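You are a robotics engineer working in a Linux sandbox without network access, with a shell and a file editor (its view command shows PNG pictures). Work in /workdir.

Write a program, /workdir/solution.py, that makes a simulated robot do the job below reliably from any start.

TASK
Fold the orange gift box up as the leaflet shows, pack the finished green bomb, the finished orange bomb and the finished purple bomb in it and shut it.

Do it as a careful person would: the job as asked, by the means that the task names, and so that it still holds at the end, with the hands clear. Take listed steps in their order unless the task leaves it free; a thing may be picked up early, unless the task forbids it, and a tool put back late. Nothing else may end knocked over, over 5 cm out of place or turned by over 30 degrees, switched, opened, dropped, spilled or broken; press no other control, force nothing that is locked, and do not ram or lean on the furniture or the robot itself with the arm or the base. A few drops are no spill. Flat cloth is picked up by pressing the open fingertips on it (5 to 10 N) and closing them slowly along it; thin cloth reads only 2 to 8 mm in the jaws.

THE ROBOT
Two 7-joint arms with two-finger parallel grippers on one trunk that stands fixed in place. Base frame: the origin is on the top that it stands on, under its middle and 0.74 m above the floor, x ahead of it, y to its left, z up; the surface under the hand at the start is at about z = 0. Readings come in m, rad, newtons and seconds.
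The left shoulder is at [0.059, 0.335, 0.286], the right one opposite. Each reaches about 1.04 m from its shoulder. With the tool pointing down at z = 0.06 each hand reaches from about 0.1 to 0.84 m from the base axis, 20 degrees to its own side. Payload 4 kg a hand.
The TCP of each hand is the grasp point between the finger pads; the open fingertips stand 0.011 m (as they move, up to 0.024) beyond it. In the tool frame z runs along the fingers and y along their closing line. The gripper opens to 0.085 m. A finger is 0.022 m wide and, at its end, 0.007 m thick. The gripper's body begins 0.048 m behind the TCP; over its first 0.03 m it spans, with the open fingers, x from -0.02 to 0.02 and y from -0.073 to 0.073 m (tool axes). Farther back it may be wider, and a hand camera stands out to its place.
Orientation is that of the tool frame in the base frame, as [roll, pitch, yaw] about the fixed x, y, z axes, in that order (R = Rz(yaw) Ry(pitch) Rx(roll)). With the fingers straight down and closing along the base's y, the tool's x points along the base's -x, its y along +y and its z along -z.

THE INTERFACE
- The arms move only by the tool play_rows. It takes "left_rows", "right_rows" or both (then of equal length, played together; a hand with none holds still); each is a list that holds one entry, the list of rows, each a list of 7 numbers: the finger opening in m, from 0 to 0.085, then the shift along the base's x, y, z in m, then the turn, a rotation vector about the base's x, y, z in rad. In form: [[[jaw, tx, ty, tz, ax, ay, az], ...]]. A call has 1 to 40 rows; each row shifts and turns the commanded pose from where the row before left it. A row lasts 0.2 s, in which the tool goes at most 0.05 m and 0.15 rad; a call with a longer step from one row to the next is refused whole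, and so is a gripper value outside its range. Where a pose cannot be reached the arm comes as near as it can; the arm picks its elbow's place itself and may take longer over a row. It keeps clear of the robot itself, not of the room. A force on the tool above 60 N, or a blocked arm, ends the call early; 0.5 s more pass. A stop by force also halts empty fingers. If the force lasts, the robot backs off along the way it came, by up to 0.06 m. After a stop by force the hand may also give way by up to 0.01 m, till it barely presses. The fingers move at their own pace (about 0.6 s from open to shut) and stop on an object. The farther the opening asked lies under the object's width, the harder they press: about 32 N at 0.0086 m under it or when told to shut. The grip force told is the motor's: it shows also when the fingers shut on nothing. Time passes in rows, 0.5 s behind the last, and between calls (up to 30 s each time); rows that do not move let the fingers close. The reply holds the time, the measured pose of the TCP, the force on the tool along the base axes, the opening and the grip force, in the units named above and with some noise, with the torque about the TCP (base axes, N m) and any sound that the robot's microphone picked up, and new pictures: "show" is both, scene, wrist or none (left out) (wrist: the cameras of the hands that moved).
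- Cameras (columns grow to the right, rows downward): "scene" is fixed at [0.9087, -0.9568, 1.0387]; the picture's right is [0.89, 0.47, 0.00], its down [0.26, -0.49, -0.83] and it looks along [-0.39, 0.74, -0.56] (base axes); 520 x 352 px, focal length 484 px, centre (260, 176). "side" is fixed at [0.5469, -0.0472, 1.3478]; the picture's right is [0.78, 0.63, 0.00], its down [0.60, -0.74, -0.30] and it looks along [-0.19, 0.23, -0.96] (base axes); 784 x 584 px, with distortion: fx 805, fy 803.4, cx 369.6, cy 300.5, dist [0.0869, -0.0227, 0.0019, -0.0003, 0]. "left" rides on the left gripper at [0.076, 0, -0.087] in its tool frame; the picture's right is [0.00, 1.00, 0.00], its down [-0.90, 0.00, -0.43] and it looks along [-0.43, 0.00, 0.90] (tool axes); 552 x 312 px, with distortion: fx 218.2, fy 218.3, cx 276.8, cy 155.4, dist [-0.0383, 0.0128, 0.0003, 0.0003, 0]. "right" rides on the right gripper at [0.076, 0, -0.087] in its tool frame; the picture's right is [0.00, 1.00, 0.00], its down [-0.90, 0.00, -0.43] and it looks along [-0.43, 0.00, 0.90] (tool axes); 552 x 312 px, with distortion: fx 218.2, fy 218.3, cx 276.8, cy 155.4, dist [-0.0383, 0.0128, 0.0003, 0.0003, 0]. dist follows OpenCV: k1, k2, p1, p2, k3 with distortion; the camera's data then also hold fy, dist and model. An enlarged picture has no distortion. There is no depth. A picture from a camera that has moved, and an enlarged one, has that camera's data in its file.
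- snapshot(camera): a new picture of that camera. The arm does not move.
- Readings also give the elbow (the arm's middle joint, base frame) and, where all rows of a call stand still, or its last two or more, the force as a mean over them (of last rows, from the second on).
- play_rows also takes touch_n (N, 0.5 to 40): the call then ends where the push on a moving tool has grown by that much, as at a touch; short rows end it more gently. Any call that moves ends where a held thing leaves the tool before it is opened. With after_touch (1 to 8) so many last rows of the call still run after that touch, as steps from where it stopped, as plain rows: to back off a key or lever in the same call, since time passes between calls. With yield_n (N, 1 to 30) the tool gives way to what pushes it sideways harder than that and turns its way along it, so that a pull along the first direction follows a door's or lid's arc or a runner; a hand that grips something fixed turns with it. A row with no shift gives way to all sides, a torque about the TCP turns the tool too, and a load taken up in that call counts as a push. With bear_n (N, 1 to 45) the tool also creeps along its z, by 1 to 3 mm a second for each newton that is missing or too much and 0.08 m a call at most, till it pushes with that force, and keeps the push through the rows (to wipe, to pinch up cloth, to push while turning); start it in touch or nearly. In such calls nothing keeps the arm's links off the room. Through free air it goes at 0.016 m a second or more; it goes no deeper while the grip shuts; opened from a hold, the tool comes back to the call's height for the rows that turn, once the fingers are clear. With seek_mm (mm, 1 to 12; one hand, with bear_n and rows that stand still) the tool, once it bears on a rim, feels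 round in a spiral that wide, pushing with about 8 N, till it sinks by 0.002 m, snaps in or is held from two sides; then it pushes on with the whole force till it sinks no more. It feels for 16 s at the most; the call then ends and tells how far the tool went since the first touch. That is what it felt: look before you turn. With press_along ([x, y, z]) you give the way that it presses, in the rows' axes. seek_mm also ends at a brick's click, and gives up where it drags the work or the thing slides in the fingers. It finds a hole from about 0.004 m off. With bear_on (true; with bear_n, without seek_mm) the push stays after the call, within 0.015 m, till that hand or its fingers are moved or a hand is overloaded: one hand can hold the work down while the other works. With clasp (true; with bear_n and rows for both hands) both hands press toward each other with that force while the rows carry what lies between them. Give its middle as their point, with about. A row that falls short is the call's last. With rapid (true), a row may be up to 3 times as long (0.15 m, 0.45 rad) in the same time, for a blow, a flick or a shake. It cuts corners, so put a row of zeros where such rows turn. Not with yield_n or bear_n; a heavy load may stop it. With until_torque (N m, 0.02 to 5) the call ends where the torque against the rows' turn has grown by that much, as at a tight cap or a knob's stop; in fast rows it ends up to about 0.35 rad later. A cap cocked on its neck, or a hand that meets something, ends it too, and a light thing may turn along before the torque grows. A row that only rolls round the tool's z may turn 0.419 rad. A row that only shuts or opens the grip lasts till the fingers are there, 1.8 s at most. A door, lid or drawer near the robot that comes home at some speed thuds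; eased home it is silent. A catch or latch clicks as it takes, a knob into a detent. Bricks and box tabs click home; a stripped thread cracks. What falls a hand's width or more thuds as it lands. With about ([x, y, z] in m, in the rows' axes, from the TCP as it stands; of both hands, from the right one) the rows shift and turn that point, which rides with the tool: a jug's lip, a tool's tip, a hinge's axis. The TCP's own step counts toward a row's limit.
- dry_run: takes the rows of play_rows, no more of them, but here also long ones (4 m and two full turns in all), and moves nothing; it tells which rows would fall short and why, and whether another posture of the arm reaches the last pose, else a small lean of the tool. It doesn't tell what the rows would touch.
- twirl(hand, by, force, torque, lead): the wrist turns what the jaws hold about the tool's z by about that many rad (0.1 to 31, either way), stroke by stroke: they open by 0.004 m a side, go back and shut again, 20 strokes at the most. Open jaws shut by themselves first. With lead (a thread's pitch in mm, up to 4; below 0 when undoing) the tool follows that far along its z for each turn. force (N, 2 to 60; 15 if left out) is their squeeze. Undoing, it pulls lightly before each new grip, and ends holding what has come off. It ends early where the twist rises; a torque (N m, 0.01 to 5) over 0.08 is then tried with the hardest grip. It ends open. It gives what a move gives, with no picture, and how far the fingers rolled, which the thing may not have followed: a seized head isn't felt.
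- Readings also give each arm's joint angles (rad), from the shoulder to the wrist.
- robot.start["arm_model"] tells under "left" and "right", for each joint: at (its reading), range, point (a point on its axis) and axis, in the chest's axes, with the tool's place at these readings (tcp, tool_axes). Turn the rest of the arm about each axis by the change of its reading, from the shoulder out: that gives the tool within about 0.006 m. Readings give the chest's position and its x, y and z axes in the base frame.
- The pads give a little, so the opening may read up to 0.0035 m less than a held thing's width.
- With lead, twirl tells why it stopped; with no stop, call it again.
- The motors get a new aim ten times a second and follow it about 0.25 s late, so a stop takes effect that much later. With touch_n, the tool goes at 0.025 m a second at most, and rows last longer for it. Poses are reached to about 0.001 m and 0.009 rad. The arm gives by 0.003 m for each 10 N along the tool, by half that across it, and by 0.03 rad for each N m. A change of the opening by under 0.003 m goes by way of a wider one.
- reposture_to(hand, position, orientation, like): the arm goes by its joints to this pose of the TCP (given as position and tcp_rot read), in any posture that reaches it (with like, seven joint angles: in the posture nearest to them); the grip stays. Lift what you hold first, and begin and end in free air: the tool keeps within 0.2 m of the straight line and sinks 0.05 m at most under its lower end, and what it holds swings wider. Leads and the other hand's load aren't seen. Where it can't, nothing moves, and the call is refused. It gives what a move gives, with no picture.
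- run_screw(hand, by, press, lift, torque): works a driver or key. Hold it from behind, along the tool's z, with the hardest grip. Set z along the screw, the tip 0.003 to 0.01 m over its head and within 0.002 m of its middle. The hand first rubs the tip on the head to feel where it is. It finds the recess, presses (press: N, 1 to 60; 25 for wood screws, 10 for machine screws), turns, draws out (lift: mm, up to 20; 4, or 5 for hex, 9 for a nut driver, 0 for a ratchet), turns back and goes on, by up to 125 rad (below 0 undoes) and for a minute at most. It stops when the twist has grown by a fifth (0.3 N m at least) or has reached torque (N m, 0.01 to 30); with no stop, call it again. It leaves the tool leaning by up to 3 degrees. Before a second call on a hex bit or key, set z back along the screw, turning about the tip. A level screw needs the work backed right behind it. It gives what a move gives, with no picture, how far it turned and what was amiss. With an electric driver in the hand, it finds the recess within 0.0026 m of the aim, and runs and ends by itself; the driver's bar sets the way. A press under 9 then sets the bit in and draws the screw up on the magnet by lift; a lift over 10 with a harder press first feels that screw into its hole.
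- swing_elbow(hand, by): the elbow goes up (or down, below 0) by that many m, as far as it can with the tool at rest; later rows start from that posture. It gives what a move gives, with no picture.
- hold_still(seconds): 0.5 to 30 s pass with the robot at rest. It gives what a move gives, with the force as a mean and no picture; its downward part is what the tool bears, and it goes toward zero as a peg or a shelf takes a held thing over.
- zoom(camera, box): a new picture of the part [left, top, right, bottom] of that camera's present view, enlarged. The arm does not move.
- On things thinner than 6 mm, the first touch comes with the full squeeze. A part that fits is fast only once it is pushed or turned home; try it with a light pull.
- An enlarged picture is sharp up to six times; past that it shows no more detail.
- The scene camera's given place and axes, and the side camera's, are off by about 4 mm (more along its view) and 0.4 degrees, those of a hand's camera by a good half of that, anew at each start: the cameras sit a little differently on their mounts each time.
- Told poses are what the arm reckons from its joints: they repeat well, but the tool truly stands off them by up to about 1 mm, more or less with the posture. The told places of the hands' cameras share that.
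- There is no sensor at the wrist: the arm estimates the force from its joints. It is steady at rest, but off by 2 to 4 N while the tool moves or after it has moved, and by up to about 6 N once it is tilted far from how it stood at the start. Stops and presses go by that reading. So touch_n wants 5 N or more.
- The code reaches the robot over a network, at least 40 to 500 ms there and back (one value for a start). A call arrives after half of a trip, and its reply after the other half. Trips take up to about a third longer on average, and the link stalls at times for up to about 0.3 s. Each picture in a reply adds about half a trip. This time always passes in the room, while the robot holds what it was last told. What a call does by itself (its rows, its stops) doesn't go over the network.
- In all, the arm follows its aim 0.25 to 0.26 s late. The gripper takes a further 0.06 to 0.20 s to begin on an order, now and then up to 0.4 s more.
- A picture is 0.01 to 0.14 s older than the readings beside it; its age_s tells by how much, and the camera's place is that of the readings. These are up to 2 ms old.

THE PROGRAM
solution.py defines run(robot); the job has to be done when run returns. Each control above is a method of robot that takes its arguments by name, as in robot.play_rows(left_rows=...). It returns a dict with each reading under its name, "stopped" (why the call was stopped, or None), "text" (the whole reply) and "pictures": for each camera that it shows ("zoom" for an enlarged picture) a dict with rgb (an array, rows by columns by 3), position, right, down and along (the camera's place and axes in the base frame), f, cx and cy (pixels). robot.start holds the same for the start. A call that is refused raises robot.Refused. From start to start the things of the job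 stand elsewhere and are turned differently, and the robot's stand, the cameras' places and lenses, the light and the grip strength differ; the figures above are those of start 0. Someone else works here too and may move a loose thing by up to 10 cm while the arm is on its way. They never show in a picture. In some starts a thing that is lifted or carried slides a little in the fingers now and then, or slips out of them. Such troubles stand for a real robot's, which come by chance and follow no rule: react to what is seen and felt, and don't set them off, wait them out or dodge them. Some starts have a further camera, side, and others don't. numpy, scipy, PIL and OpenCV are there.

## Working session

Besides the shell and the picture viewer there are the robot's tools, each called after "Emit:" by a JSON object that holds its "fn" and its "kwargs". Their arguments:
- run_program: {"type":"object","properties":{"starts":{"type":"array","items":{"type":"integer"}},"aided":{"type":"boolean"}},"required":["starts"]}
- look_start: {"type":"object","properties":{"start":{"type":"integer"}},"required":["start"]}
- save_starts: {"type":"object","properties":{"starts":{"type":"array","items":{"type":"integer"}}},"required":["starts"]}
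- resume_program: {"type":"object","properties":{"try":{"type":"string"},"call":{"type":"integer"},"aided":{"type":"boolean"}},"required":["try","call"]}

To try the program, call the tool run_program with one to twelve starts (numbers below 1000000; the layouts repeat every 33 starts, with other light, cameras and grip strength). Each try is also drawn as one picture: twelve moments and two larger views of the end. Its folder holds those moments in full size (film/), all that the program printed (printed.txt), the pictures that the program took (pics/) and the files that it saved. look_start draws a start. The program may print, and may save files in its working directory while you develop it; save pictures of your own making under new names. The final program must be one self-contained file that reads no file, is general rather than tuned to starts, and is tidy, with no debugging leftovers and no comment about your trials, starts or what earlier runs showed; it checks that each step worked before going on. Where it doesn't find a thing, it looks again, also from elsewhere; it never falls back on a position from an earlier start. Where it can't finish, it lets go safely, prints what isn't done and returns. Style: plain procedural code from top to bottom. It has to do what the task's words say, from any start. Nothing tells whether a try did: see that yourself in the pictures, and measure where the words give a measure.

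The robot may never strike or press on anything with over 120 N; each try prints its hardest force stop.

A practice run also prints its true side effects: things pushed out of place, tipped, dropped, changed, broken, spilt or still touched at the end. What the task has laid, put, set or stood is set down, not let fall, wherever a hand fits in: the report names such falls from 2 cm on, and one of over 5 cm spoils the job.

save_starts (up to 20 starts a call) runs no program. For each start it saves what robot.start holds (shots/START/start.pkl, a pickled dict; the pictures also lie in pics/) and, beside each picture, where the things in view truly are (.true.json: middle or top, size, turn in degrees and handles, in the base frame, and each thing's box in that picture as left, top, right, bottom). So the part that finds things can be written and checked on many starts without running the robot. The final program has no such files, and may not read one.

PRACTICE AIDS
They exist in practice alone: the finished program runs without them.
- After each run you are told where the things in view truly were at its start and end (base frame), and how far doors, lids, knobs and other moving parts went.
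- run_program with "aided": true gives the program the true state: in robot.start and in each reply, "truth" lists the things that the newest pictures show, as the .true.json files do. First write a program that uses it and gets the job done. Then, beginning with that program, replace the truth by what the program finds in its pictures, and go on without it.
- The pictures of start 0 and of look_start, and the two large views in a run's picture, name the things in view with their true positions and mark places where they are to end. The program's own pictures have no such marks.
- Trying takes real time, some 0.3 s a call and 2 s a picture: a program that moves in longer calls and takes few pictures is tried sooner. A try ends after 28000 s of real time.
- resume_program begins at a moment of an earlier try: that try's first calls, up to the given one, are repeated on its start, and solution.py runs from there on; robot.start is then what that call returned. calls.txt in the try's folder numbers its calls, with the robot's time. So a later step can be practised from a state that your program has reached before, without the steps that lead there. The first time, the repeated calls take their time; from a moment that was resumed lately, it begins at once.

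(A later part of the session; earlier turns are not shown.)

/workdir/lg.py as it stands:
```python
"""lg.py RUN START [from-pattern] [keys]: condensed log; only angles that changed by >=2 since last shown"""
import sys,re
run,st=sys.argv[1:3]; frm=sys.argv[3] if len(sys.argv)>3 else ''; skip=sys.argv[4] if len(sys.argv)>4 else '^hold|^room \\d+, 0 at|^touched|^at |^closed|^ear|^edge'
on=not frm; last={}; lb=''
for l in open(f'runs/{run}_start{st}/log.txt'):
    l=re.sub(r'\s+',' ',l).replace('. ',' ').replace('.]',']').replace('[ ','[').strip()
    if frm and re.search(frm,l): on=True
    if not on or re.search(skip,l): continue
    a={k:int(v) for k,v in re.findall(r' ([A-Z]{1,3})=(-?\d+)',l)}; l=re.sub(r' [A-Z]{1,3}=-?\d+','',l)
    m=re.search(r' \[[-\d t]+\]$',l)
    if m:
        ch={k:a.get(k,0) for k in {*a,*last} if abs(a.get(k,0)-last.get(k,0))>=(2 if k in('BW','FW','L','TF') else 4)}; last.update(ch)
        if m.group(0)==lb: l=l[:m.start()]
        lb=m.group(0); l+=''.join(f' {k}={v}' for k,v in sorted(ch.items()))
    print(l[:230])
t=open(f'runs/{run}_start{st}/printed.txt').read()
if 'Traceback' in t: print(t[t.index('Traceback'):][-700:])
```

View /workdir/runs/060_start93/film.png

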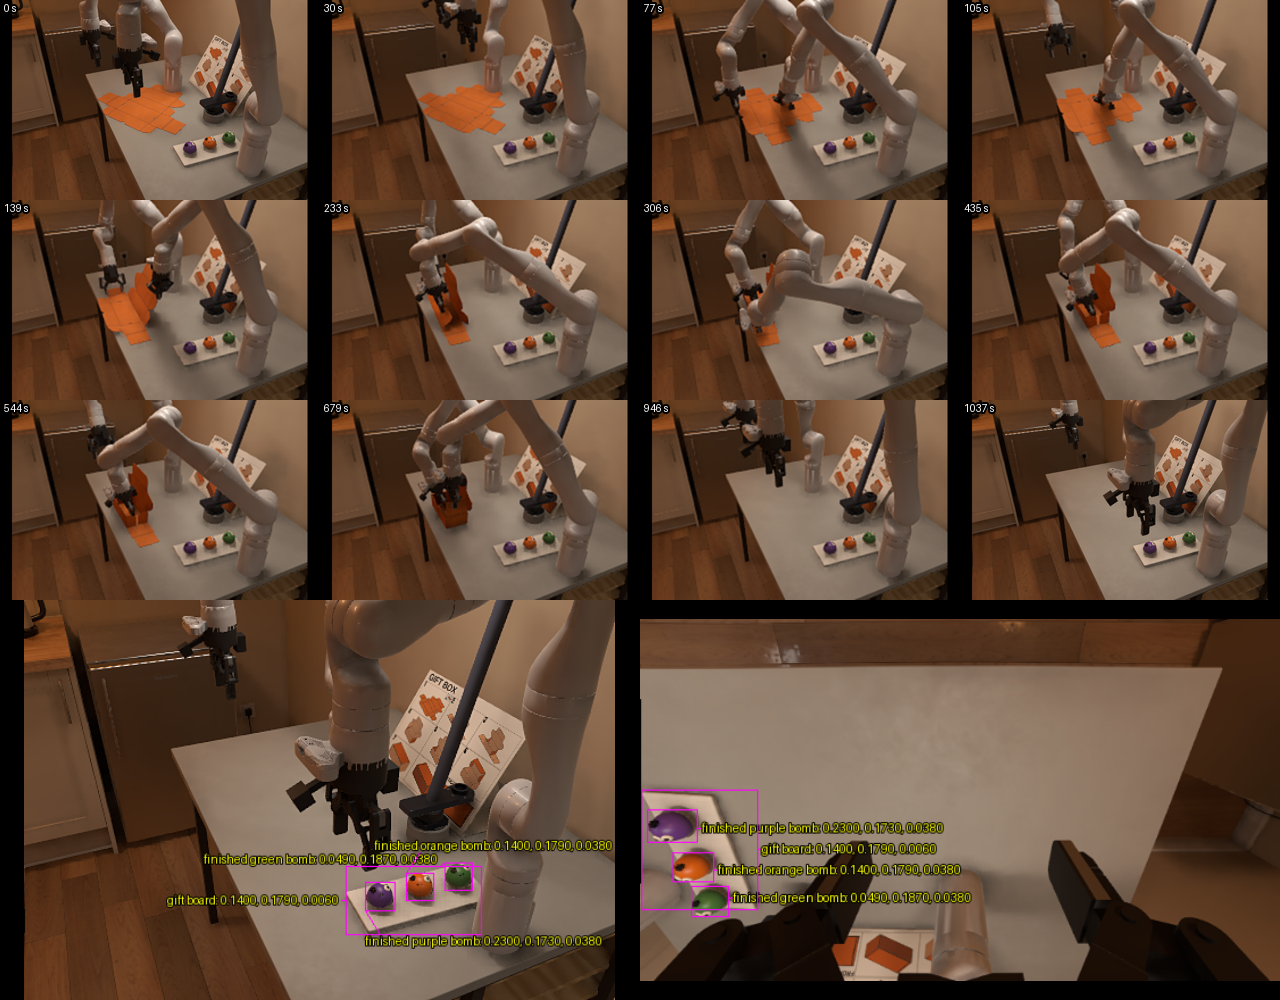

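```bash
cd /workdir && cat l1.py l2.py aided.py | cut -c1-220; python3 lg.py 060 81 "== creasing the tuck" | cut -c1-220; grep -c "" runs/060_start81/calls.txt; cat mock.py | cut -c1-200
```

```text
exec(open('aided.py').read())
SIM=dict(box=(395,-167,89),bombs=[(393,239),(303,245),(213,252)])
def run(robot):
    begin(robot); go_home(); survey(); s=raise_walls(); dbg_save('walls'); turn_ears_in(s,False)
def local(sim):
  for bw,e,err in((90,-17,(0,0)),(94,-30,(0,0)),(94,-30,(2,2)),(88,-35,(-2,-2)),(92,-10,(2,-2))):
    begin(sim.Robot(box=(401,-206,90),rest=dict(BW=bw-5,FW=bw-5,RBE=e,LBE=e,RFE=e,LFE=e))); dbg_note(S.last); true_box(); ONLY[:]='BW FW RBE RFE RLW'.split(); S.box[:2]+=err
    play([{arm(s):ready(s) for s in(1,-1)}]); hold_floor(1); S.robot.contacts(); fold_ears(1,{1:165,-1:165}); dbg('done')
    square_front_wall(1); dbg('front'); square_back_wall(1,88); dbg('back'); print()
# ---- development: truth instead of vision, pictures recorded
import pickle
TABLES={0: ([319.0, 187.0, 115.0], (0, 472, -408)), 1: ([263.0, -156.0, 58.0], (0, 476, -696)), 2: ([229.0, -287.0, 95.0], (0, 432, -660)), 3: ([397.0, -177.0, 58.0], (0, 512, -648)), 4: ([291.0, -233.0, 76.0], (0, 476, 
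NAMES={'front':'front wall','back':'back wall','lid':'lid','tuck':'tuck flap'}
for _s,_n in((1,'right'),(-1,'left')):
    NAMES.update({('ear',_s,1):_n+' back ear',('ear',_s,-1):_n+' front ear',('wing',_s):_n+' lid wing',('outer',_s):_n+' outer wall',('top',_s):_n+' wall top',('inner',_s):_n+' inner wall'})
REC=[]
def true_state():
    t=T['orange gift box']
    return dict(box=np.array([t['centre'][0]*1000,t['centre'][1]*1000,t['yaw']],float),tilt=t['tilt'],angles={k:T[n]['now'] for k,n in NAMES.items() if n in T},
        bombs={c:1000*np.array(T[f'finished {c} bomb']['centre']) for c in('green','orange','purple') if f'finished {c} bomb' in T},
        fine={k:np.array(T[n]['centre'])*1000 for k,n in NAMES.items() if n in T and not LOCAL})
def record(tag,hands=HANDS,arg=None):
    pics={}; fresh=set()
    for h in hands:
        if LOCAL: dbg_note(S.last); continue
        r=dbg_note(S.robot.snapshot(camera=h)); p=dict(r['pictures'][h]); p['rgb']=cv2.imencode('.png',np.asarray(p['rgb']))[1]; pics[h]=p
        t=r.get('truth') or []; t=t.get('things',t) if isinstance(t,dict) else t
        fresh|={x['name'].replace('orange gift box ','') for x in t}
    st=true_state()
    REC.append(dict(tag=tag,arg=arg,pics=pics,truth=st,fresh=[k for k,n in NAMES.items() if n in fresh],prior=(None if S.box is None else np.array(S.box),dict(S.angles)),
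        hands={h:measured(h) for h in HANDS},joints={h:S.last[h+'_joint angles'] for h in HANDS},holder=bool(S.holder)))
    if not LOCAL:
        with open('rec.pkl','ab') as f: pickle.dump(REC[-1],f)
    return st
def look(*creases):
    st=record('look',[h for h in HANDS if not S.holder or h!=S.holder[0]],creases); S.box=st['box']; S.angles=st['angles']
    miss=[c for c in creases if c not in REC[-1]['fresh']]
    pass
def above(x,y,yaw=0):
    return {h:world_pose([np.clip(x,300,450),np.clip(y,-280,280)+k*150,370],pointing_down(k*yaw),85) for h,k in zip(HANDS,(1,-1))}
def look_from_above():
    x,y,_=to_world([0,59,0]); play([above(x+45,y)]); st=record('above'); S.box=st['box']; S.angles=st['angles']; true_things(st)
def find_bomb(colour,hand):
    st=record('bomb',[hand] if hand else HANDS,colour); true_things(st)
def true_things(st):
    S.bombs=st['bombs']; out=[p for p in S.bombs.values() if abs(to_box(p)[0])>100 or abs(to_box(p)[1])>50]
    if out and S.things: S.things[0]=(np.min([disc(*p[:2],30) for p in out],0),74)
def survey():
    dbg_note(S.robot.start)
    for key in ({h:world_pose([440,k*180,410],pointing_down(0),85) for h,k in zip(HANDS,(1,-1))},):
        play([key]); st=record('survey')
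    S.box=st['box']; S.angles=st['angles']; X,Y=MAP_X,MAP_Y
    n=min(TABLES,key=lambda n:apart(TABLES[n][0],S.box)); log('layout',n)
    def rect(cx,cy,a,hu,hv): return (abs((X-cx)*cos(a)+(Y-cy)*sin(a))<hu)&(abs(-(X-cx)*sin(a)+(Y-cy)*cos(a))<hv)
    a,e,v0=TABLES[n][1]; u,v=e-400,v0+550
    S.table=-distance_from(rect(u*cos(a)-v*sin(a),u*sin(a)+v*cos(a),a,400,550))
    B=S.bombs=st['bombs']; w=B['purple']-B['green']
    S.things=[(np.min([disc(*p[:2],30) for p in B.values()],0),74),(distance_from(rect(*B['orange'][:2],angle_of(*w[:2]),140,60)),13)]
    if n in(18,30): cx,cy,a={18:(571,-46,-104),30:(568,135,-94)}[n]; S.things.append((distance_from(rect(cx,cy,a,265,90)),280))
    S.robot_parts=[(np.minimum(np.minimum(disc(60,330,55),disc(60,-330,55)),disc(0,0,35)),400)]
    x,y,_=to_world([0,59,0])
    for yaw in (0,60,-60):
        play([above(x+45*cos(yaw),y,yaw)]); record('calibrate')
    play([above(x+45,y)])
def dbg_end():
    dbg('end'); log('clock',S.last['clock'],{c:to_box(p).round() for c,p in true_state()['bombs'].items()})
    if not LOCAL: dbg_look(0,0,50,170); dbg_quiet()
== creasing the tuck [322 -201 88] BW=88 FW=89 L=-25 LBE=89 LFE=89 LIW=87 LLW=101 LOW=90 LWT=92 RBE=89 RFE=89 RIW=95 RLW=100 ROW=90 RWT=84 TF=91
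room -29, 13 at [360 -126 95]
carried to [360 -126 95] l [29 -50 200] F[-1 1 -1] g37 [359 -126 95] TF=45
#84 look 0.95 t=888 err[-2.1 -0.3 -0.2]
grip green right 0 5
#85 bomb green 0.76 [206 135 37.5] err [2 0 -0.5]
#86 bomb green 0.72 [182 157 37.5] err [0 2 -0.5]
#87 bomb green 0.76 [183 153 37.5] err [1 -2 -0.5]
#88 look 1.00 t=910 err[-1.1 -0.3 0 ]
down r [13 -2 22] F[-1 0 -1] g51
#90 bomb green 0.41 [362 -69 25.5] err [2 -1 -3.5]
== packing the green bomb
#92 look 0.92 t=928 err[-1.3 -0 -0.1]
grip orange right 0 5
#93 bomb orange 0.78 [118 163 37.5] err [-1 -1 -0.5]
#94 bomb orange 0.73 [122 161 37.5] err [3 -3 -0.5]
#95 look 0.66 t=952 err[-2.2 0.2 -0.5]
down r [-17 -4 22] F[1 -2 -1] g51 [323 -217 19] TF=52
STOP stopped in row 6 (right hand): the force on the tool passed its limit at 60 N (the readings are from after the stop); the commanded pose is now the measured one
FAILED packing the orange bomb: stopped in row 6 (right hand): the force on the tool passed its limit at 60 N (the readings are from after the stop); the commanded pose is now the measured one
#97 look 0.83 t=980 err[-2.1 0.9 -0.1]
== packing the orange bomb [329 -216 20]
#99 bomb orange 0.02 [-210 -151 25.5] err [-517 75 -3.5]
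grip orange right 20 -70
#101 bomb orange 0.03 [-212 -151 25.5] err [-484 86 -3.5]
== packing the orange bomb
room -129, 24 at [325 -80 -95]
carried to [325 -80 -95] l [-31 -51 201] F[1 0 -2] g36 [325 -80 -95]
#103 look 0.95 t=1022 err[-0.2 0.4 -0.1]
grip purple right 0 -145
#104 bomb purple 0.67 [31 194 37.5] err [-3 1 -0.5]
#105 bomb purple 0.65 [31 194 37.5] err [-3 1 -0.5]
#106 look 1.00 t=1052 err[-0.4 0.3 0 ]
down r [3 -4 24] F[1 -0 1] g52
#108 bomb purple 0.54 [322 -83 25.5] err [-3 0 -3.5]
== packing the purple bomb
#110 look 0.96 t=1069 err[-0.6 0.4 -0.1]
upright r [-48 -1 162] F[-0 -1 2] g0 BW=90 L=5 TF=101
bent r [-48 -41 97] F[1 -5 2] g0 [327 -80 -94 t3] L=55 TF=114
#112 look 0.94 t=1116 err[-1.1 -0.4 -0.2]/91/30/68
== bending the lid forward [326 -80 -94] L=30 TF=68
#114 look 0.91 t=1119 err[-1 -0.6 -0.3]
entry r [-34 13 108] F[3 -7 4] g86 [329 -80 -94 t3] L=53 TF=114
inside r [-34 -8 84] F[1 -9 1] g55 [330 -80 -93 t2] L=68 RLW=90
handed over r [-35 -20 82] F[-1 1 4] g76 [328 -80 -93] L=65 TF=106
home r [-35 -23 68] F[3 3 8] g78 [326 -79 -92] L=91 LLW=92 TF=88
held r [-36 -18 67] F[0 -3 9] g61 [328 -79 -93] FW=91 L=93 TF=86
#116 look 0.96 t=1158 err[-0.9 0.6 -0.3]/91/88
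== shutting the lid FW=89 L=91 TF=88
end
clock 1157.8 {'green': array([67., -4., 29]), 'orange': array([-59., 5., 29]), 'purple': array([3., 0., 29])}
406
"""kinematic dry test of the flow: mock.py RUN (survey from recorded pictures, everything after it as hoped)"""
import sys,pickle,time
from recs import load
exec(open('solution.py').read())
R=load(sys.argv[1])
class Mock:
    class Refused(Exception): pass
    def __init__(s):
        s.p={h:[np.array([.38,k*.33,.32]),pointing_down(0),.085] for h,k in zip(HANDS,(1,-1))}; s.t=0; s.n=0; s.ball={h:False for h in HANDS}; s.start=s.reply(); s.rec=None
    def reply(s,stopped=None):
        r=dict(stopped=stopped,text='click',clock=s.t)
        for h,(p,ax,g) in s.p.items():
            reach=1000*p-WRIST_BACK*ax[:,2]-SHOULDER[h]; L=np.linalg.norm(reach); out=reach/L; up=np.array([0,0,1])-out*out[2]; run=(UPPER_ARM**2-FOREARM**2+L*L)/2/L
            ball=.044<g<.0485
            r.update({h+'_position':p,h+'_tcp_rot':Rotation.from_matrix(ax).as_euler('xyz'),h+'_finger_gap':.05 if ball else g,h+'_grip_force':5*ball,h+'_contact_force':[0,0,0],
                      h+'_elbow':(SHOULDER[h]+run*out+up/np.linalg.norm(up)*np.sqrt(max(UPPER_ARM**2-run**2,0)))/1000})
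        return r
    def play_rows(s,touch_n=None,left_rows=None,right_rows=None,**k):
        for h,rows in zip(HANDS,(left_rows,right_rows)):
            for r in (rows or [[]])[0]:
                assert np.linalg.norm(r[1:4])<=.05 and np.linalg.norm(r[4:])<=.15 and 0<=r[0]<=.085,r
                s.p[h]=[s.p[h][0]+r[1:4],Rotation.from_rotvec(r[4:]).as_matrix()@s.p[h][1],r[0]]
        s.t+=.5+.2*len((left_rows or right_rows)[0]); return s.reply('changed by' if touch_n else None)
    def hold_still(s,seconds): s.t+=seconds; return s.reply()
    def reposture_to(s,hand,position,**k): s.p[hand][:2]=np.array(position),pointing_down(0); return s.reply()
    def snapshot(s,camera):
        s.n+=1; return {'pictures':{camera:R[min((s.n-1)//2,3)]['pics'][camera]}}
    def zoom(s,**k): return {}
def dbg_look(*a): pass
def dbg_shot(*a): SHOTS.append(0)
_survey=survey
def survey():
    _survey()
    global follow,seek_bomb,take_view
    def follow(v,reach=0): S.angles={**S.angles,**S.hoped}; S.hoped={}; log('look',S.last['clock']); return True
    def seek_bomb(v,c,near): return near,(0 if in_box(near) else .7)
    def take_view(h): SHOTS.append(0)
t=time.time(); run(Mock()); print('cpu',time.time()-t,'clock',S.last['clock'],'pictures',len(SHOTS))
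```

```bash
cd /workdir && cat src/c_see.py src/c_track.py src/c_view.py
```

```text
# ---------------------------------------------------------------- maps of the table

CELL = 4.
MAP_X, MAP_Y = np.meshgrid(np.arange(-300, 800, CELL), np.arange(-850, 850, CELL), indexing='ij')


def on_map(values, x, y):
    i = np.clip(np.rint((x - MAP_X[0, 0]) / CELL).astype(int), 0, MAP_X.shape[0] - 1)
    j = np.clip(np.rint((y - MAP_Y[0, 0]) / CELL).astype(int), 0, MAP_X.shape[1] - 1)
    return values[i, j]


def distance_from(region):
    """Each cell's distance from a region, below zero inside it."""
    return CELL * (ndimage.distance_transform_edt(~region) - ndimage.distance_transform_edt(region))


def disc(x, y, radius):
    return np.hypot(MAP_X - x, MAP_Y - y) - radius


# ---------------------------------------------------------------- pictures

def project(view, points):
    """Pixel columns, rows and depths of points in the base frame."""
    local = (points - view.place) @ view.axes
    depth = np.maximum(local[..., 2], 15)
    return view.cx + view.f * local[..., 0] / depth, view.cy + view.f * local[..., 1] / depth, depth


def pixel(image, u, v, outside=0):
    """The image's values at these places."""
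    u, v = np.rint(u).astype(int), np.rint(v).astype(int)
    inside = (u >= 0) & (u < image.shape[1]) & (v >= 0) & (v < image.shape[0])
    return np.where(inside, image[v * inside, u * inside], outside)


def aim_camera(view, mount):
    """Correct the camera's told pose by a shift and a turn in its own axes."""
    place, axes = view.told
    view.place, view.axes = place + axes @ mount[:3], axes @ turn(*mount[3:])


def robot_balls(hand):
    """Balls (x, y, z, radius) that cover what a hand's camera may see of the robot."""
    def link(a, b, radius):
        return np.linspace([*a, radius], [*b, radius], 12)

    tcp, axes, gap = measured(other(hand))
    balls = np.concatenate([HAND_BALLS, [[0, side * gap / 2, z, 24] for side in (1, -1) for z in (15, 40)]])
    parts = [np.c_[tcp + (balls[:, :3] * [1, 1, -1] + [0, 0, 24]) @ axes.T, balls[:, 3]], link([0, 0, 20], [0, 0, 500], 35)]
    for name in HANDS:
        parts += [link(SHOULDER[name] * [1, 1, 0.1], SHOULDER[name], 55), link(SHOULDER[name], 1000 * np.array(S.last[name + '_elbow']), 55)]
    return np.concatenate(parts)


def unhidden(view):
    """The pixels that the robot does not hide."""
    v, u = np.indices(view.rgb.shape[:2])
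    aside = abs(u - view.cx) - 1.9 * measured(view.hand)[2] / 2
    free = (v < 180 + 0.6 * np.maximum(aside - 35, 0)) & (v < 286)
    if holds_bomb(view.hand):
        free &= np.hypot(u - view.cx, v - 205) > 62
    else:
        free |= (aside < -12) & (v < 286)
    free, balls = (free & (view.rgb.sum(-1) > 0)).astype(np.uint8), robot_balls(view.hand)
    for u, v, depth, radius in zip(*project(view, balls[:, :3]), balls[:, 3]):
        if depth > 60:
            cv2.circle(free, (int(u), int(v)), int(view.f * (radius + 8) / depth), 0, -1)
    return cv2.erode(free, np.ones((3, 3), np.uint8)) > 0


def read_colours(view):
    """Measure the picture's colours against the bare table's and tell card (1) from what is surely no card (-1)."""
    v, u = np.indices(view.free.shape)
    rays = np.stack([u - view.cx, v - view.cy, 0 * u + view.f], -1) @ view.axes.T
    spots = view.place - rays * view.place[2] / np.minimum(rays[..., 2:], -1)
    over_table = on_map(S.table, spots[..., 0], spots[..., 1]) > 5
    colours = view.rgb[over_table & view.free]
    if len(colours) < 500:
        raise Failed('the table is not in view')
    blueness = colours[:, 2] / (colours[:, 0] + 20)
    view.colour = cv2.GaussianBlur(view.rgb / np.median(colours[blueness >= np.quantile(blueness, 0.6)], 0), (0, 0), 0.6) + 0.01
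    red, green, blue = np.moveaxis(view.colour, -1, 0)
    card = (green < 0.68 * red) & (blue < 0.47 * red) & (red > 0.3)
    clear = ((green > 0.74 * red) | (blue > 0.6 * red)) & (red > 0.35)
    view.card = (card.astype(np.float32) - clear) * view.free
    standing = np.clip((0.475 - green / red) / 0.05, -1, 1) * (view.card > 0)  # card that stands upright shows a deeper orange
    view.evidence = np.float32(np.dstack([np.where(over_table, view.card, np.minimum(view.card, 0)), 0.6 * standing * over_table]))
    view.chroma, view.shade = (red - blue) / (red + blue + 0.1), np.log(red)


def take_view(hand):
    """A new picture of a hand's camera, without distortion."""
    shot = dbg_snap(S.robot.snapshot(camera=hand))['pictures'][hand]
    dbg_shot(hand, shot)
    lens = np.array([[shot['f'], 0, shot['cx']], [0, shot.get('fy', shot['f']), shot['cy']], [0, 0, 1]])
    even = np.array([[shot['f'], 0, shot['cx']], [0, shot['f'], shot['cy']], [0, 0, 1]])
    view = SimpleNamespace(hand=hand, f=shot['f'], cx=shot['cx'], cy=shot['cy'],
                           told=(1000 * np.array(shot['position']), np.array([shot['right'], shot['down'], shot['along']]).T),
                           rgb=cv2.undistort(np.float32(shot['rgb']), lens, np.array(shot.get('dist', np.zeros(5))), None, even))
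    aim_camera(view, S.mounts[hand])
    view.free = unhidden(view)
    read_colours(view)
    return view


# ---------------------------------------------------------------- following the box

NAMES = list(PANELS)
MOVED_BY = np.array([[hangs_on(panel, crease) for crease in NAMES] for panel in NAMES])


def make_rims():
    """Points along the panels' outlines (panel, place, direction, way out), and each panel's sides as half planes."""
    rims, sides = [], []
    for index, name in enumerate(NAMES):
        outline = np.array([[x, y, 0.] for x, y in PANELS[name][3]])
        points, directions = along_outline(outline, 9)
        outward = np.cross(directions, [0, 0, 1])
        outward *= np.sign(((points - outline.mean(0)) * outward).sum(1))[:, None]
        rims.append(np.c_[np.full(len(points), index), points, directions, outward])
        sides.append(np.resize(np.unique(np.c_[outward[:, :2], (points * outward).sum(1)].round(3), axis=0), (8, 3)))
    rims = np.concatenate(rims)
    return rims[:, 0].astype(int), rims[:, 1:4], rims[:, 4:7], rims[:, 7:], np.array(sides)


RIM_PANEL, RIM_POINT, RIM_ALONG, RIM_OUT, PANEL_SIDES = make_rims()


def posed(box, angles):
    """The panels' axes and shifts in the base frame."""
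    axes, shifts = frames(angles)
    return turn(z=box[2]) @ axes, to_world(shifts, box)


def first_hit(view, pose, points):
    """How far behind each point its ray from the camera first meets the card."""
    axes, shifts = pose
    start = np.einsum('kj,kji->ki', view.place - shifts, axes)[:, None]
    rays = (points - view.place) @ axes
    share = -start[..., 2] / (rays[..., 2] + 1e-9)
    spots = start[..., :2] + share[..., None] * rays[..., :2]
    met = (spots @ PANEL_SIDES[..., :2].transpose(0, 2, 1) < PANEL_SIDES[:, None, :, 2] + 0.5).all(-1) & (share > 0)
    return (np.where(met, share, np.inf).min(0) - 1) * np.linalg.norm(points - view.place, axis=1)


def rims_seen(view, pose, which=slice(None)):
    """The rim points' places, their ways out across the line of sight, and how far behind them the next card is."""
    axes, shifts = pose[0][RIM_PANEL[which]], pose[1][RIM_PANEL[which]]
    points, along, outward = (np.einsum('nij,nj->ni', axes, part[which]) for part in (RIM_POINT, RIM_ALONG, RIM_OUT))
    across = np.cross(points + shifts - view.place, along)
    across *= np.sign((across * outward).sum(1, keepdims=True)) / (np.linalg.norm(across, axis=1, keepdims=True) + 1e-9)
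    points += shifts + HALF_CARD * axes[..., 2] * np.sign((across * axes[..., 2]).sum(1, keepdims=True))
    return points, across, np.minimum(first_hit(view, pose, points + 1.5 * across), first_hit(view, pose, points + 6 * across))


def across_picture(view, points, across):
    """Where points lie in the picture, the direction of `across` there, and the pixels that a millimetre along it makes."""
    u, v, _ = project(view, points)
    normal = (across @ view.axes)[:, :2]
    length = np.linalg.norm(normal, axis=1)
    return u, v, normal / length[:, None], view.f / ((points - view.place) @ view.axes[:, 2] * length)


def measure_outline(view, pose, reach):
    """Measure, in pixels, how far the card's edges lie from the model's: by colour against the table, else by shading.

    Returns the rim points found, their places, ways out, pixels a mm and distances, and how many of the outline's points were met and sought."""
    points, across, behind = rims_seen(view, pose)
    u, v, normal, scale = across_picture(view, points, across)
    offsets = np.arange(-reach - 3, reach + 3.1, 0.5)
    us, vs = np.float32(u[:, None] + offsets * normal[:, :1]), np.float32(v[:, None] + offsets * normal[:, 1:])
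    chroma, shade = (cv2.remap(image, us, vs, cv2.INTER_LINEAR) for image in (view.chroma, view.shade))
    card, free = pixel(view.card, us, vs), pixel(view.free, us, vs, False)
    inside = (card[:, :-12] > 0) & free[:, 6:-6] & free[:, 12:]
    against_table = inside & (card[:, 12:] < 0) & np.isinf(behind)[:, None]
    shaded = ~against_table.any(1, keepdims=True) & (reach < 6)
    step = np.where(shaded, abs(shade[:, 4:-8] - shade[:, 8:-4]) / 2, chroma[:, 4:-8] - chroma[:, 8:-4])
    edges = np.where(shaded, inside, against_table)
    best = np.clip((step * edges / (1 + (offsets[6:-6] / reach) ** 2)).argmax(1), 1, step.shape[1] - 2)
    before, peak, after = (step[np.arange(len(best)), best + shift] for shift in (-1, 0, 1))
    distance = offsets[6 + best] + 0.5 * np.clip((before - after) / np.minimum(2 * (before - 2 * peak + after), -1e-6), -1, 1)
    shown = (behind > 8) & (scale > 0) & free[:, len(offsets) // 2]
    found, sought = shown & edges[np.arange(len(best)), best] & (peak > 0.08), shown & np.isinf(behind)
    return np.flatnonzero(found), points[found], across[found], scale[found], distance[found], (found & sought & (abs(distance) < 1.5)).sum(), sought.sum()


def refine(views, box, angles, play_of, mount_play=(0.5, 0.05)):
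    """Fit the box's pose, the creases (each within its play) and the cameras' mounts to the card's outline in the views.

    Returns these and the share of the outline that was met."""
    start = np.array([*box, *(angles.get(name, 0) for name in NAMES), *S.mounts['left'], *S.mounts['right']], float)
    stiffness = 1 / np.array([50, 50, 20, *(play_of[name] for name in NAMES), *np.tile(np.repeat(mount_play, 3), 2)]) ** 2
    state, mount_at = start.copy(), {'left': slice(-12, -6), 'right': slice(-6, None)}
    hinges, hinge_axes = (np.array([[*PANELS[name][part], 0.] for name in NAMES]) for part in (1, 2))
    for reach in (12, 12, 8, 8, 5, 5, 3, 3, 3):
        pose = posed(state[:3], dict(zip(NAMES, state[3:])))
        hinge, hinge_axis = np.einsum('kij,kj->ki', pose[0], hinges) + pose[1], np.einsum('kij,kj->ki', pose[0], hinge_axes)
        normal, pull, met, total = np.diag(stiffness), stiffness * (start - state), 0, 0
        for view in views:
            aim_camera(view, state[mount_at[view.hand]])
            rim, points, across, scale, distance, hits, sought = measure_outline(view, pose, reach)
            slope = np.zeros((len(rim), len(state)))
            slope[:, :2] = across[:, :2]
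            slope[:, 2] = np.radians(np.cross(points - [*state[:2], 0], across)[:, 2])
            slope[:, 3:-12] = np.radians((np.cross(points[:, None] - hinge, across[:, None]) * hinge_axis).sum(-1)) * MOVED_BY[RIM_PANEL[rim]]
            slope[:, mount_at[view.hand]] = -np.c_[across @ view.axes, np.radians(np.cross(points - view.place, across) @ view.axes)]
            slope *= scale[:, None]
            weight = 1 / (1 + (3.5 * distance / reach) ** 2)
            normal += (slope.T * weight) @ slope
            pull += (slope.T * weight) @ distance
            met, total = met + hits, total + sought
        state += np.linalg.solve(normal, pull)
    return state[:3], dict(zip(NAMES, state[3:])), {hand: state[mount_at[hand]] for hand in HANDS}, met / max(total, 1)


def drawn_card(view, pose):
    """The model as a picture: where there is card, and whether it stands (1) or lies (-1) there."""
    image = np.zeros(view.evidence.shape, np.float32)
    outlines = [(np.array(PANELS[name][3]) @ axes[:, :2].T + shift, axes[:, 2]) for name, axes, shift in zip(NAMES, *pose)]
    for outline, normal in sorted(outlines, key=lambda panel: panel[0][:, 2].mean()):
        u, v, _ = project(view, outline)
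        upward = normal[2] * np.sign(normal @ (view.place - outline[0]))
        cv2.fillConvexPoly(image, np.int32(np.c_[u, v] * 8), (1, float(np.interp(upward, [0.3, 0.85], [1, -1]))), shift=3)
    return image


def near_card(view, pixels):
    return cv2.dilate(drawn_card(view, posed(S.box, S.angles))[..., 0], np.ones((2 * pixels + 1,) * 2, np.uint8)) > 0


def likeness(views, box, angles):
    """How well a shape agrees with the views."""
    pose = posed(box, angles)
    return sum(np.vdot(view.evidence, drawn_card(view, pose)) for view in views)


def seek_box(views, box, angles, reach, swing, unsure=()):
    """A few poses near `box` in which the panels that do not hang on an unsure crease lie well on card."""
    def best_of(boxes, points):
        spots = np.stack(np.broadcast_arrays(*placed_at(points, boxes), points[:, 2]), -1)
        cover = sum(pixel(view.evidence[..., 0], *project(view, spots)[:2]).mean(-1) for view in views)
        return cover.max(), boxes[cover.argmax()]

    outlines = [outline for name, outline in folded(angles).items() if not any(hangs_on(name, crease) for crease in unsure if crease != 'floor')]
    inner, outer = (np.concatenate([share * along_outline(outline, spacing)[0] + (1 - share) * outline.mean(0) for outline in outlines])
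                    for share, spacing in ((0.65, 45), (0.93, 28)))
    shifts, near = np.arange(-reach, reach + 1, 10 + reach / 50), np.arange(-16, 17, 4)
    covers, boxes = zip(*[best_of(box + lattice(shifts, shifts, [yaw]), inner) for yaw in np.arange(-swing, swing + 1, 6)])
    peaks = np.flatnonzero(covers == ndimage.maximum_filter1d(covers, 5))
    return [best_of(boxes[peak] + lattice(near, near, np.arange(-8, 9, 2)), outer)[1] for peak in sorted(peaks, key=lambda peak: -covers[peak])[:5]]


def seek_creases(views, box, angles, hoped):
    """The angles of the creases in `hoped` that suit the views best, searched from where they were and from where they should be."""
    turns = [{name: 1} for name in hoped if name != 'floor']
    turns += [{name: 1, child: way} for name in hoped for child in hoped if PANELS[child][0] == name for way in [1 if name == 'floor' else -1]]

    def worth(shape):
        return likeness(views, box, shape) - 1.5 * sum(min(abs(shape[name] - hoped[name]), 40) for name in hoped)

    def climbed(angles):
        for steps in (np.arange(-120, 121, 6), np.arange(-18, 19, 3), np.arange(-4, 5)):
            for ways in turns:
                tries = [{**angles, **{name: angles[name] + way * step for name, way in ways.items()}} for step in sorted(steps, key=abs)]
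                angles = max((shape for shape in tries if all(RANGES[name][0] <= shape[name] <= RANGES[name][1] for name in ways) or shape == angles),
                             key=worth)
        return angles

    return max(climbed({**angles, **hoped}), climbed(angles), key=worth) if hoped else angles


RANGES = {name: (-60, 125) if name[0] in ('ear', 'wing') or name in ('lid', 'tuck') else (0, 45 if name == 'floor' else 112) for name in NAMES}


def follow(views, reach=130):
    """Find the box's pose anew, and the angles of the creases in S.hoped. Tells whether the outline then fits the pictures."""
    def fitted(box):
        fit = refine(views, box, seek_creases(views, box, angles, hoped), play_of)
        return refine(views, fit[0], seek_creases(views, fit[0], angles, {name: fit[1][name] for name in hoped}), play_of) if hoped else fit

    angles, hoped = {name: angle(name) for name in NAMES}, S.hoped
    play_of = {name: 15 if name in hoped else 0.01 if name == 'floor' else 2.5 for name in NAMES}
    fits = [fitted(S.box)]
    if fits[0][3] < 0.72:
        fits += [fitted(box) for box in seek_box(views, S.box, angles, reach, min(0.45 * reach, 180), hoped)[:3]]
    box, found, _, met = max(fits, key=lambda fit: fit[3])
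    if met > 0.58:
        loose = ('front', 'back', 'lid') if found['back'] > 50 else ()
        S.box, S.angles, S.hoped = box, {name: found[name] if name in hoped or name in loose else angles[name] for name in NAMES}, {}
    dbg_seen('look', met, hoped)
    return met > 0.58


# ---------------------------------------------------------------- the table and what stands on it

def from_above(views, image_of):
    """A map of the table's plane: the mean of an image over the views that show each cell, and their number."""
    total, count = 0, 0
    for view in views:
        u, v, _ = project(view, np.stack([MAP_X, MAP_Y, 0 * MAP_X], -1))
        total, count = total + pixel(image_of(view) * view.free, u, v), count + pixel(view.free, u, v, False)
    return total / np.maximum(count, 1), count


def find_table(views):
    """Take the rectangle that holds the most cells of the table's colour and the fewest others."""
    def best_span(sums):
        rise = np.r_[0, np.cumsum(sums)]
        end = (rise - np.minimum.accumulate(rise)).argmax()
        return slice(rise[:end + 1].argmin(), end)

    def rectangle(yaw):
        cells = [np.rint((cos(a) * MAP_X + sin(a) * MAP_Y)[::2, ::2] / 8 + 150).astype(int) for a in (yaw, yaw + 90)]
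        turned, across = np.bincount((300 * cells[0] + cells[1]).ravel(), votes[::2, ::2].ravel(), 90000).reshape(300, 300), slice(110, 190)
        for _ in range(3):
            along = best_span(turned[:, across].sum(1))
            across = best_span(turned[along].sum(0))
        return turned[along, across].sum(), yaw, along, across

    votes, _ = from_above(views, lambda view: np.where((abs(view.chroma) < 0.1) & (view.shade > -0.8), 1, np.where(view.card > 0, -0.3, -1)))
    _, yaw, *spans = max(map(rectangle, range(-45, 45)), key=lambda found: found[0])
    inside = [abs((cos(a) * MAP_X + sin(a) * MAP_Y) / 8 + 150.5 - (span.start + span.stop) / 2) < (span.stop - span.start) / 2
              for a, span in zip((yaw, yaw + 90), spans)]
    S.table = -distance_from(inside[0] & inside[1])


def bomb_pixels(view, colour):
    """1 where the picture has the bomb's colour, -1 where it has not, 0 where it cannot tell."""
    red, green, blue = np.moveaxis(view.colour, -1, 0)
    if colour == 'orange':
        return view.card * ~near_card(view, 3)
    mine = (green > 1.2 * red) & (green > 1.2 * blue) if colour == 'green' else (blue > 1.35 * green) & (red > 1.1 * green)
    return (2. * (mine & (view.colour.sum(-1) > 0.3)) - 1) * view.free


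def seek_bomb(views, colour, near=None):
    """The best place for a ball of that colour, with other colours around it, and how well it fits (up to 1)."""
    def fits(places):
        heights = BOMB_RADIUS + np.where(on_map(S.board, *places.T) < 0, BOARD_HEIGHT, 0)
        centres, total, count = np.c_[places, heights], 0, 0
        for view, image in zip(views, images):
            rays = centres - view.place
            right = np.cross(view.axes[:, 1], rays)
            right, down = (way / np.linalg.norm(way, axis=1, keepdims=True) for way in (right, np.cross(rays, right)))
            seen = pixel(image, *project(view, centres[:, None] + ring[:, :1] * right[:, None] + ring[:, 1:] * down[:, None])[:2])
            total, count = total + seen @ signs, count + abs(seen) @ abs(signs)
        return centres, total / (count + 0.2 * len(views)) - (0 if near is None else np.linalg.norm(centres[:, :2] - near[:2], axis=1) / 1500)

    ring = BOMB_RADIUS * np.array([[share * cos(a), share * sin(a)] for share in (0.6, 0.88, 1.12, 1.3) for a in range(0, 360, 20)])
    signs, images = np.repeat([1, 1, -1, -1], 18) / 72, [bomb_pixels(view, colour) for view in views]
    places = np.stack([MAP_X, MAP_Y, 0 * MAP_X + 32], -1)[(S.table > -10) & (S.leaflet > -20)]
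    places = places[sum(pixel(ndimage.maximum_filter(image, 5), *project(view, places)[:2]) for view, image in zip(views, images)) > 0, :2]
    if not len(places):
        return None, 0
    centres, scores = fits(places)
    centres, scores = fits(centres[scores.argmax(), :2] + lattice(range(-6, 7), range(-6, 7)))
    return centres[scores.argmax()], scores.max()


def find_leaflet(views):
    """The distances from the leaflet, which is known by its orange drawings."""
    drawn, count = from_above(views, lambda view: (view.chroma > 0.2) & ~near_card(view, 6))
    drawn = ndimage.binary_opening((drawn > 0.22) & (count > 0) & (S.table > 25) & (S.board > 60), iterations=2)
    if not drawn.any():
        return disc(0, 0, -1000)
    groups, _ = ndimage.label(distance_from(drawn) < 70)
    cells = np.argwhere(drawn & (groups == np.bincount(groups[drawn]).argmax()))
    return distance_from(cv2.fillConvexPoly(np.zeros(drawn.shape, np.uint8), cv2.convexHull(np.int32(cells[:, ::-1])), 1) > 0) - 25


def note_things():
    """List what the hands and the card must keep clear of, each as a map of distances and a height."""
    S.things = [(S.board, BOARD_HEIGHT + 1), (S.leaflet, 280)] + [(disc(*centre[:2], 30), 74) for centre in S.bombs.values() if not in_box(centre)]


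def find_things(views):
    """Find the bombs, the board under them and the leaflet. Tells whether all bombs were seen."""
    S.board, S.leaflet, found = disc(0, 0, np.inf), disc(0, 0, -1000), {}
    for colour in ('green', 'purple', 'orange'):
        found[colour], fit = seek_bomb(views, colour, np.mean([*found.values()], 0) if colour == 'orange' else None)
        dbg_log(colour, found[colour], '%.2f' % fit)
        if fit < 0.35:
            return False
    a, b = max(((a, b) for a in found.values() for b in found.values()), key=lambda ends: np.linalg.norm(ends[0] - ends[1]))
    X, Y, _ = np.moveaxis(to_box(np.stack([MAP_X, MAP_Y, 0 * MAP_X], -1), [*(a + b)[:2] / 2, angle_of(*(b - a)[:2])]), -1, 0)
    S.bombs, S.board = found, distance_from((abs(X) < 50 + np.linalg.norm(b - a) / 2) & (abs(Y) < 60))
    S.leaflet = find_leaflet(views)
    note_things()
    return True


# ---------------------------------------------------------------- looking

def views_from_above(x, y, yaw=0):
    play([{hand: world_pose([np.clip(x, 300, 450), np.clip(y, -280, 280) + side * 150, 380], pointing_down(side * yaw), 85)
           for hand, side in zip(HANDS, (1, -1))}])
    return [take_view(hand) for hand in HANDS]


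def survey():
    """Find the table, the flat blank and the other things, and learn from the blank how the cameras sit on the hands."""
    def fitted(views, box):
        return refine(views, box, {}, dict.fromkeys(NAMES, 0.01), (2.5, 0.25))

    S.robot_parts = [(np.min([disc(*SHOULDER[hand][:2], 55) for hand in HANDS] + [disc(0, 0, 35)], 0), 400)]
    for x, y in ((440, 0), (400, 200), (400, -200)):
        S.table, S.mounts = -disc(150, 0, 380), {hand: np.zeros(6) for hand in HANDS}
        views = views_from_above(x, y)
        find_table(views)
        for view in views:
            read_colours(view)
        box, _, _, met = max((fitted(views, box) for box in seek_box(views, np.array([300., 0, 0]), {}, 400, 180)), key=lambda fit: fit[3])
        if met < 0.5:
            continue
        x, y, _ = to_world([0, 59, 0], box)
        for yaw in (60, -60, 0):
            views += views_from_above(x + 45 * cos(yaw), y, yaw)
        S.box, _, S.mounts, met = fitted(views, box)
        find_table(views)
        dbg_seen('survey', met)
        if met > 0.7 and find_things(views):
            return
    raise Failed('finding the blank and the bombs')


def look(hands=HANDS):
    """See where the box is and what the creases that were worked on have come to."""
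    if not follow([take_view(hand) for hand in hands]):
        raise Failed('the box is not as expected')


def look_from_above():
    """Find the box from above, if need be from several places. Returns the views."""
    x, y, _ = to_world([0, 59, 0])
    for spot, reach in (((x + 45, y), 130), ((x, y, 50), 200), ((440, 0), 400), ((400, 200), 400), ((400, -200), 400)):
        views = views_from_above(*spot)
        if follow(views, reach):
            return views
        S.hoped = {**S.angles, **S.hoped}
    raise Failed('finding the box again')
```

```bash
cd /workdir && grep -n -A14 "grip orange right 0 5" runs/060_start81/log.txt | cut -c1-260; grep -E " 9[2-7][0-9]\." runs/060_start81/calls.txt; ls runs/060_start81/pics | wc -l; ls runs/060_start81/film; cat mont.py
```

```text
137:grip orange right 0 5  [359 -126 95] BW=88 FW=90 L=-26 LBE=90 LFE=90 LIW=87 LLW=101 LOW=90 LWT=92 RBE=89 RFE=90 RIW=96 RLW=100 ROW=90 RWT=84 TF=45
138-  #93 bomb orange 0.78 [118.  163.   37.5] err [-1.  -1.  -0.5]
139-  #94 bomb orange 0.73 [122.  161.   37.5] err [ 3.  -3.  -0.5]
140-closed 1.2 r [305 213 31] F[-2 -1 -2] g53 [270 -123 55] BW=88 FW=90 L=-28 LBE=90 LFE=90 LIW=87 LLW=101 LOW=90 LWT=92 RBE=89 RFE=90 RIW=96 RLW=100 ROW=90 RWT=84 TF=44
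141-closed 9.1 r [305 212 31] F[-2 -1 -0] g51 [270 -123 55] BW=88 FW=90 L=-28 LBE=90 LFE=90 LIW=87 LLW=101 LOW=90 LWT=92 RBE=89 RFE=90 RIW=96 RLW=100 ROW=90 RWT=84 TF=44
142-  #95 look 0.66 t=952 err[-2.2  0.2 -0.5] 
143-down r [-17 -4 22] F[ 1 -2 -1] g51 [323 -217 19] BW=88 FW=90 L=-25 LBE=89 LFE=90 LIW=87 LLW=101 LOW=90 LWT=92 RBE=89 RFE=90 RIW=96 RLW=100 ROW=90 RWT=84 TF=52
144-  STOP stopped in row 6 (right hand): the force on the tool passed its limit at 60 N (the readings are from after the stop); the commanded pose is now the measured one 
145-FAILED packing the orange bomb: stopped in row 6 (right hand): the force on the tool passed its limit at 60 N (the readings are from after the stop); the commanded pose is now the measured one  [323 -217 19] BW=88 FW=90 L=-25 LBE=89 LFE=90 LIW=87 LLW=101 L
146-  #97 look 0.83 t=980 err[-2.1  0.9 -0.1] 
147-== packing the orange bomb  [329 -216 20] BW=88 FW=90 L=-25 LBE=89 LFE=90 LIW=87 LLW=101 LOW=90 LWT=92 RBE=89 RFE=90 RIW=95 RLW=100 ROW=90 RWT=84 TF=52
148-  #99 bomb orange 0.02 [-210.  -151.    25.5] err [-517.    75.    -3.5]
149-grip orange right 20 -70  [329 -216 20] BW=88 FW=90 L=-25 LBE=89 LFE=90 LIW=87 LLW=101 LOW=90 LWT=92 RBE=89 RFE=90 RIW=95 RLW=100 ROW=90 RWT=84 TF=52
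150-  #101 bomb orange 0.03 [-212.  -151.    25.5] err [-484.    86.    -3.5]
151-== packing the orange bomb  [329 -216 20] BW=88 FW=90 L=-25 LBE=89 LFE=90 LIW=87 LLW=101 LOW=90 LWT=92 RBE=89 RFE=90 RIW=95 RLW=100 ROW=90 RWT=84 TF=52
315 920.3 s play_rows
316 921.7 s play_rows
317 924.9 s play_rows
318 925.0 s snapshot
319 925.2 s snapshot
320 928.5 s play_rows
321 928.6 s snapshot
322 928.8 s snapshot
323 932.5 s play_rows
324 936.6 s play_rows
325 936.8 s snapshot
326 938.1 s play_rows
327 938.2 s snapshot
328 940.7 s play_rows
329 942.9 s play_rows
330 944.8 s play_rows
331 946.9 s play_rows
332 951.5 s play_rows
333 951.6 s snapshot
334 956.5 s play_rows
335 959.2 s play_rows
336 961.0 s play_rows
337 963.0 s play_rows
338 968.3 s play_rows
339 973.7 s reposture_to
340 976.3 s reposture_to
341 979.5 s play_rows
342 979.7 s snapshot
343 979.9 s snapshot
244
00_0s.png
01_48s.png
02_80s.png
03_128s.png
04_164s.png
05_280s.png
06_360s.png
07_503s.png
08_632s.png
09_876s.png
10_1027s.png
11_1160s.png
import cv2,sys,numpy as np
def mont(files,out,cols=3,scale=1.0,labels=None):
    ims=[cv2.imread(f) if isinstance(f,str) else f for f in files]
    if len({i.shape for i in ims})>1: ims=[cv2.resize(i,(520,int(i.shape[0]*520/i.shape[1])),interpolation=cv2.INTER_AREA) for i in ims]
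    h=max(i.shape[0] for i in ims); w=max(i.shape[1] for i in ims)
    rows=(len(ims)+cols-1)//cols
    M=np.zeros((rows*h,cols*w,3),np.uint8)
    for k,i in enumerate(ims):
        i=i.copy()
        lab=labels[k] if labels else (files[k][-28:] if isinstance(files[k],str) else str(k))
        cv2.putText(i,lab,(3,14),0,0.45,(0,255,255),1)
        M[(k//cols)*h:(k//cols)*h+i.shape[0],(k%cols)*w:(k%cols)*w+i.shape[1]]=i
    if scale!=1: M=cv2.resize(M,None,fx=scale,fy=scale,interpolation=cv2.INTER_AREA if scale<1 else cv2.INTER_CUBIC)
    cv2.imwrite(out,M)
if __name__=='__main__':
    mont(sys.argv[4:],sys.argv[1],int(sys.argv[2]),float(sys.argv[3]))
```

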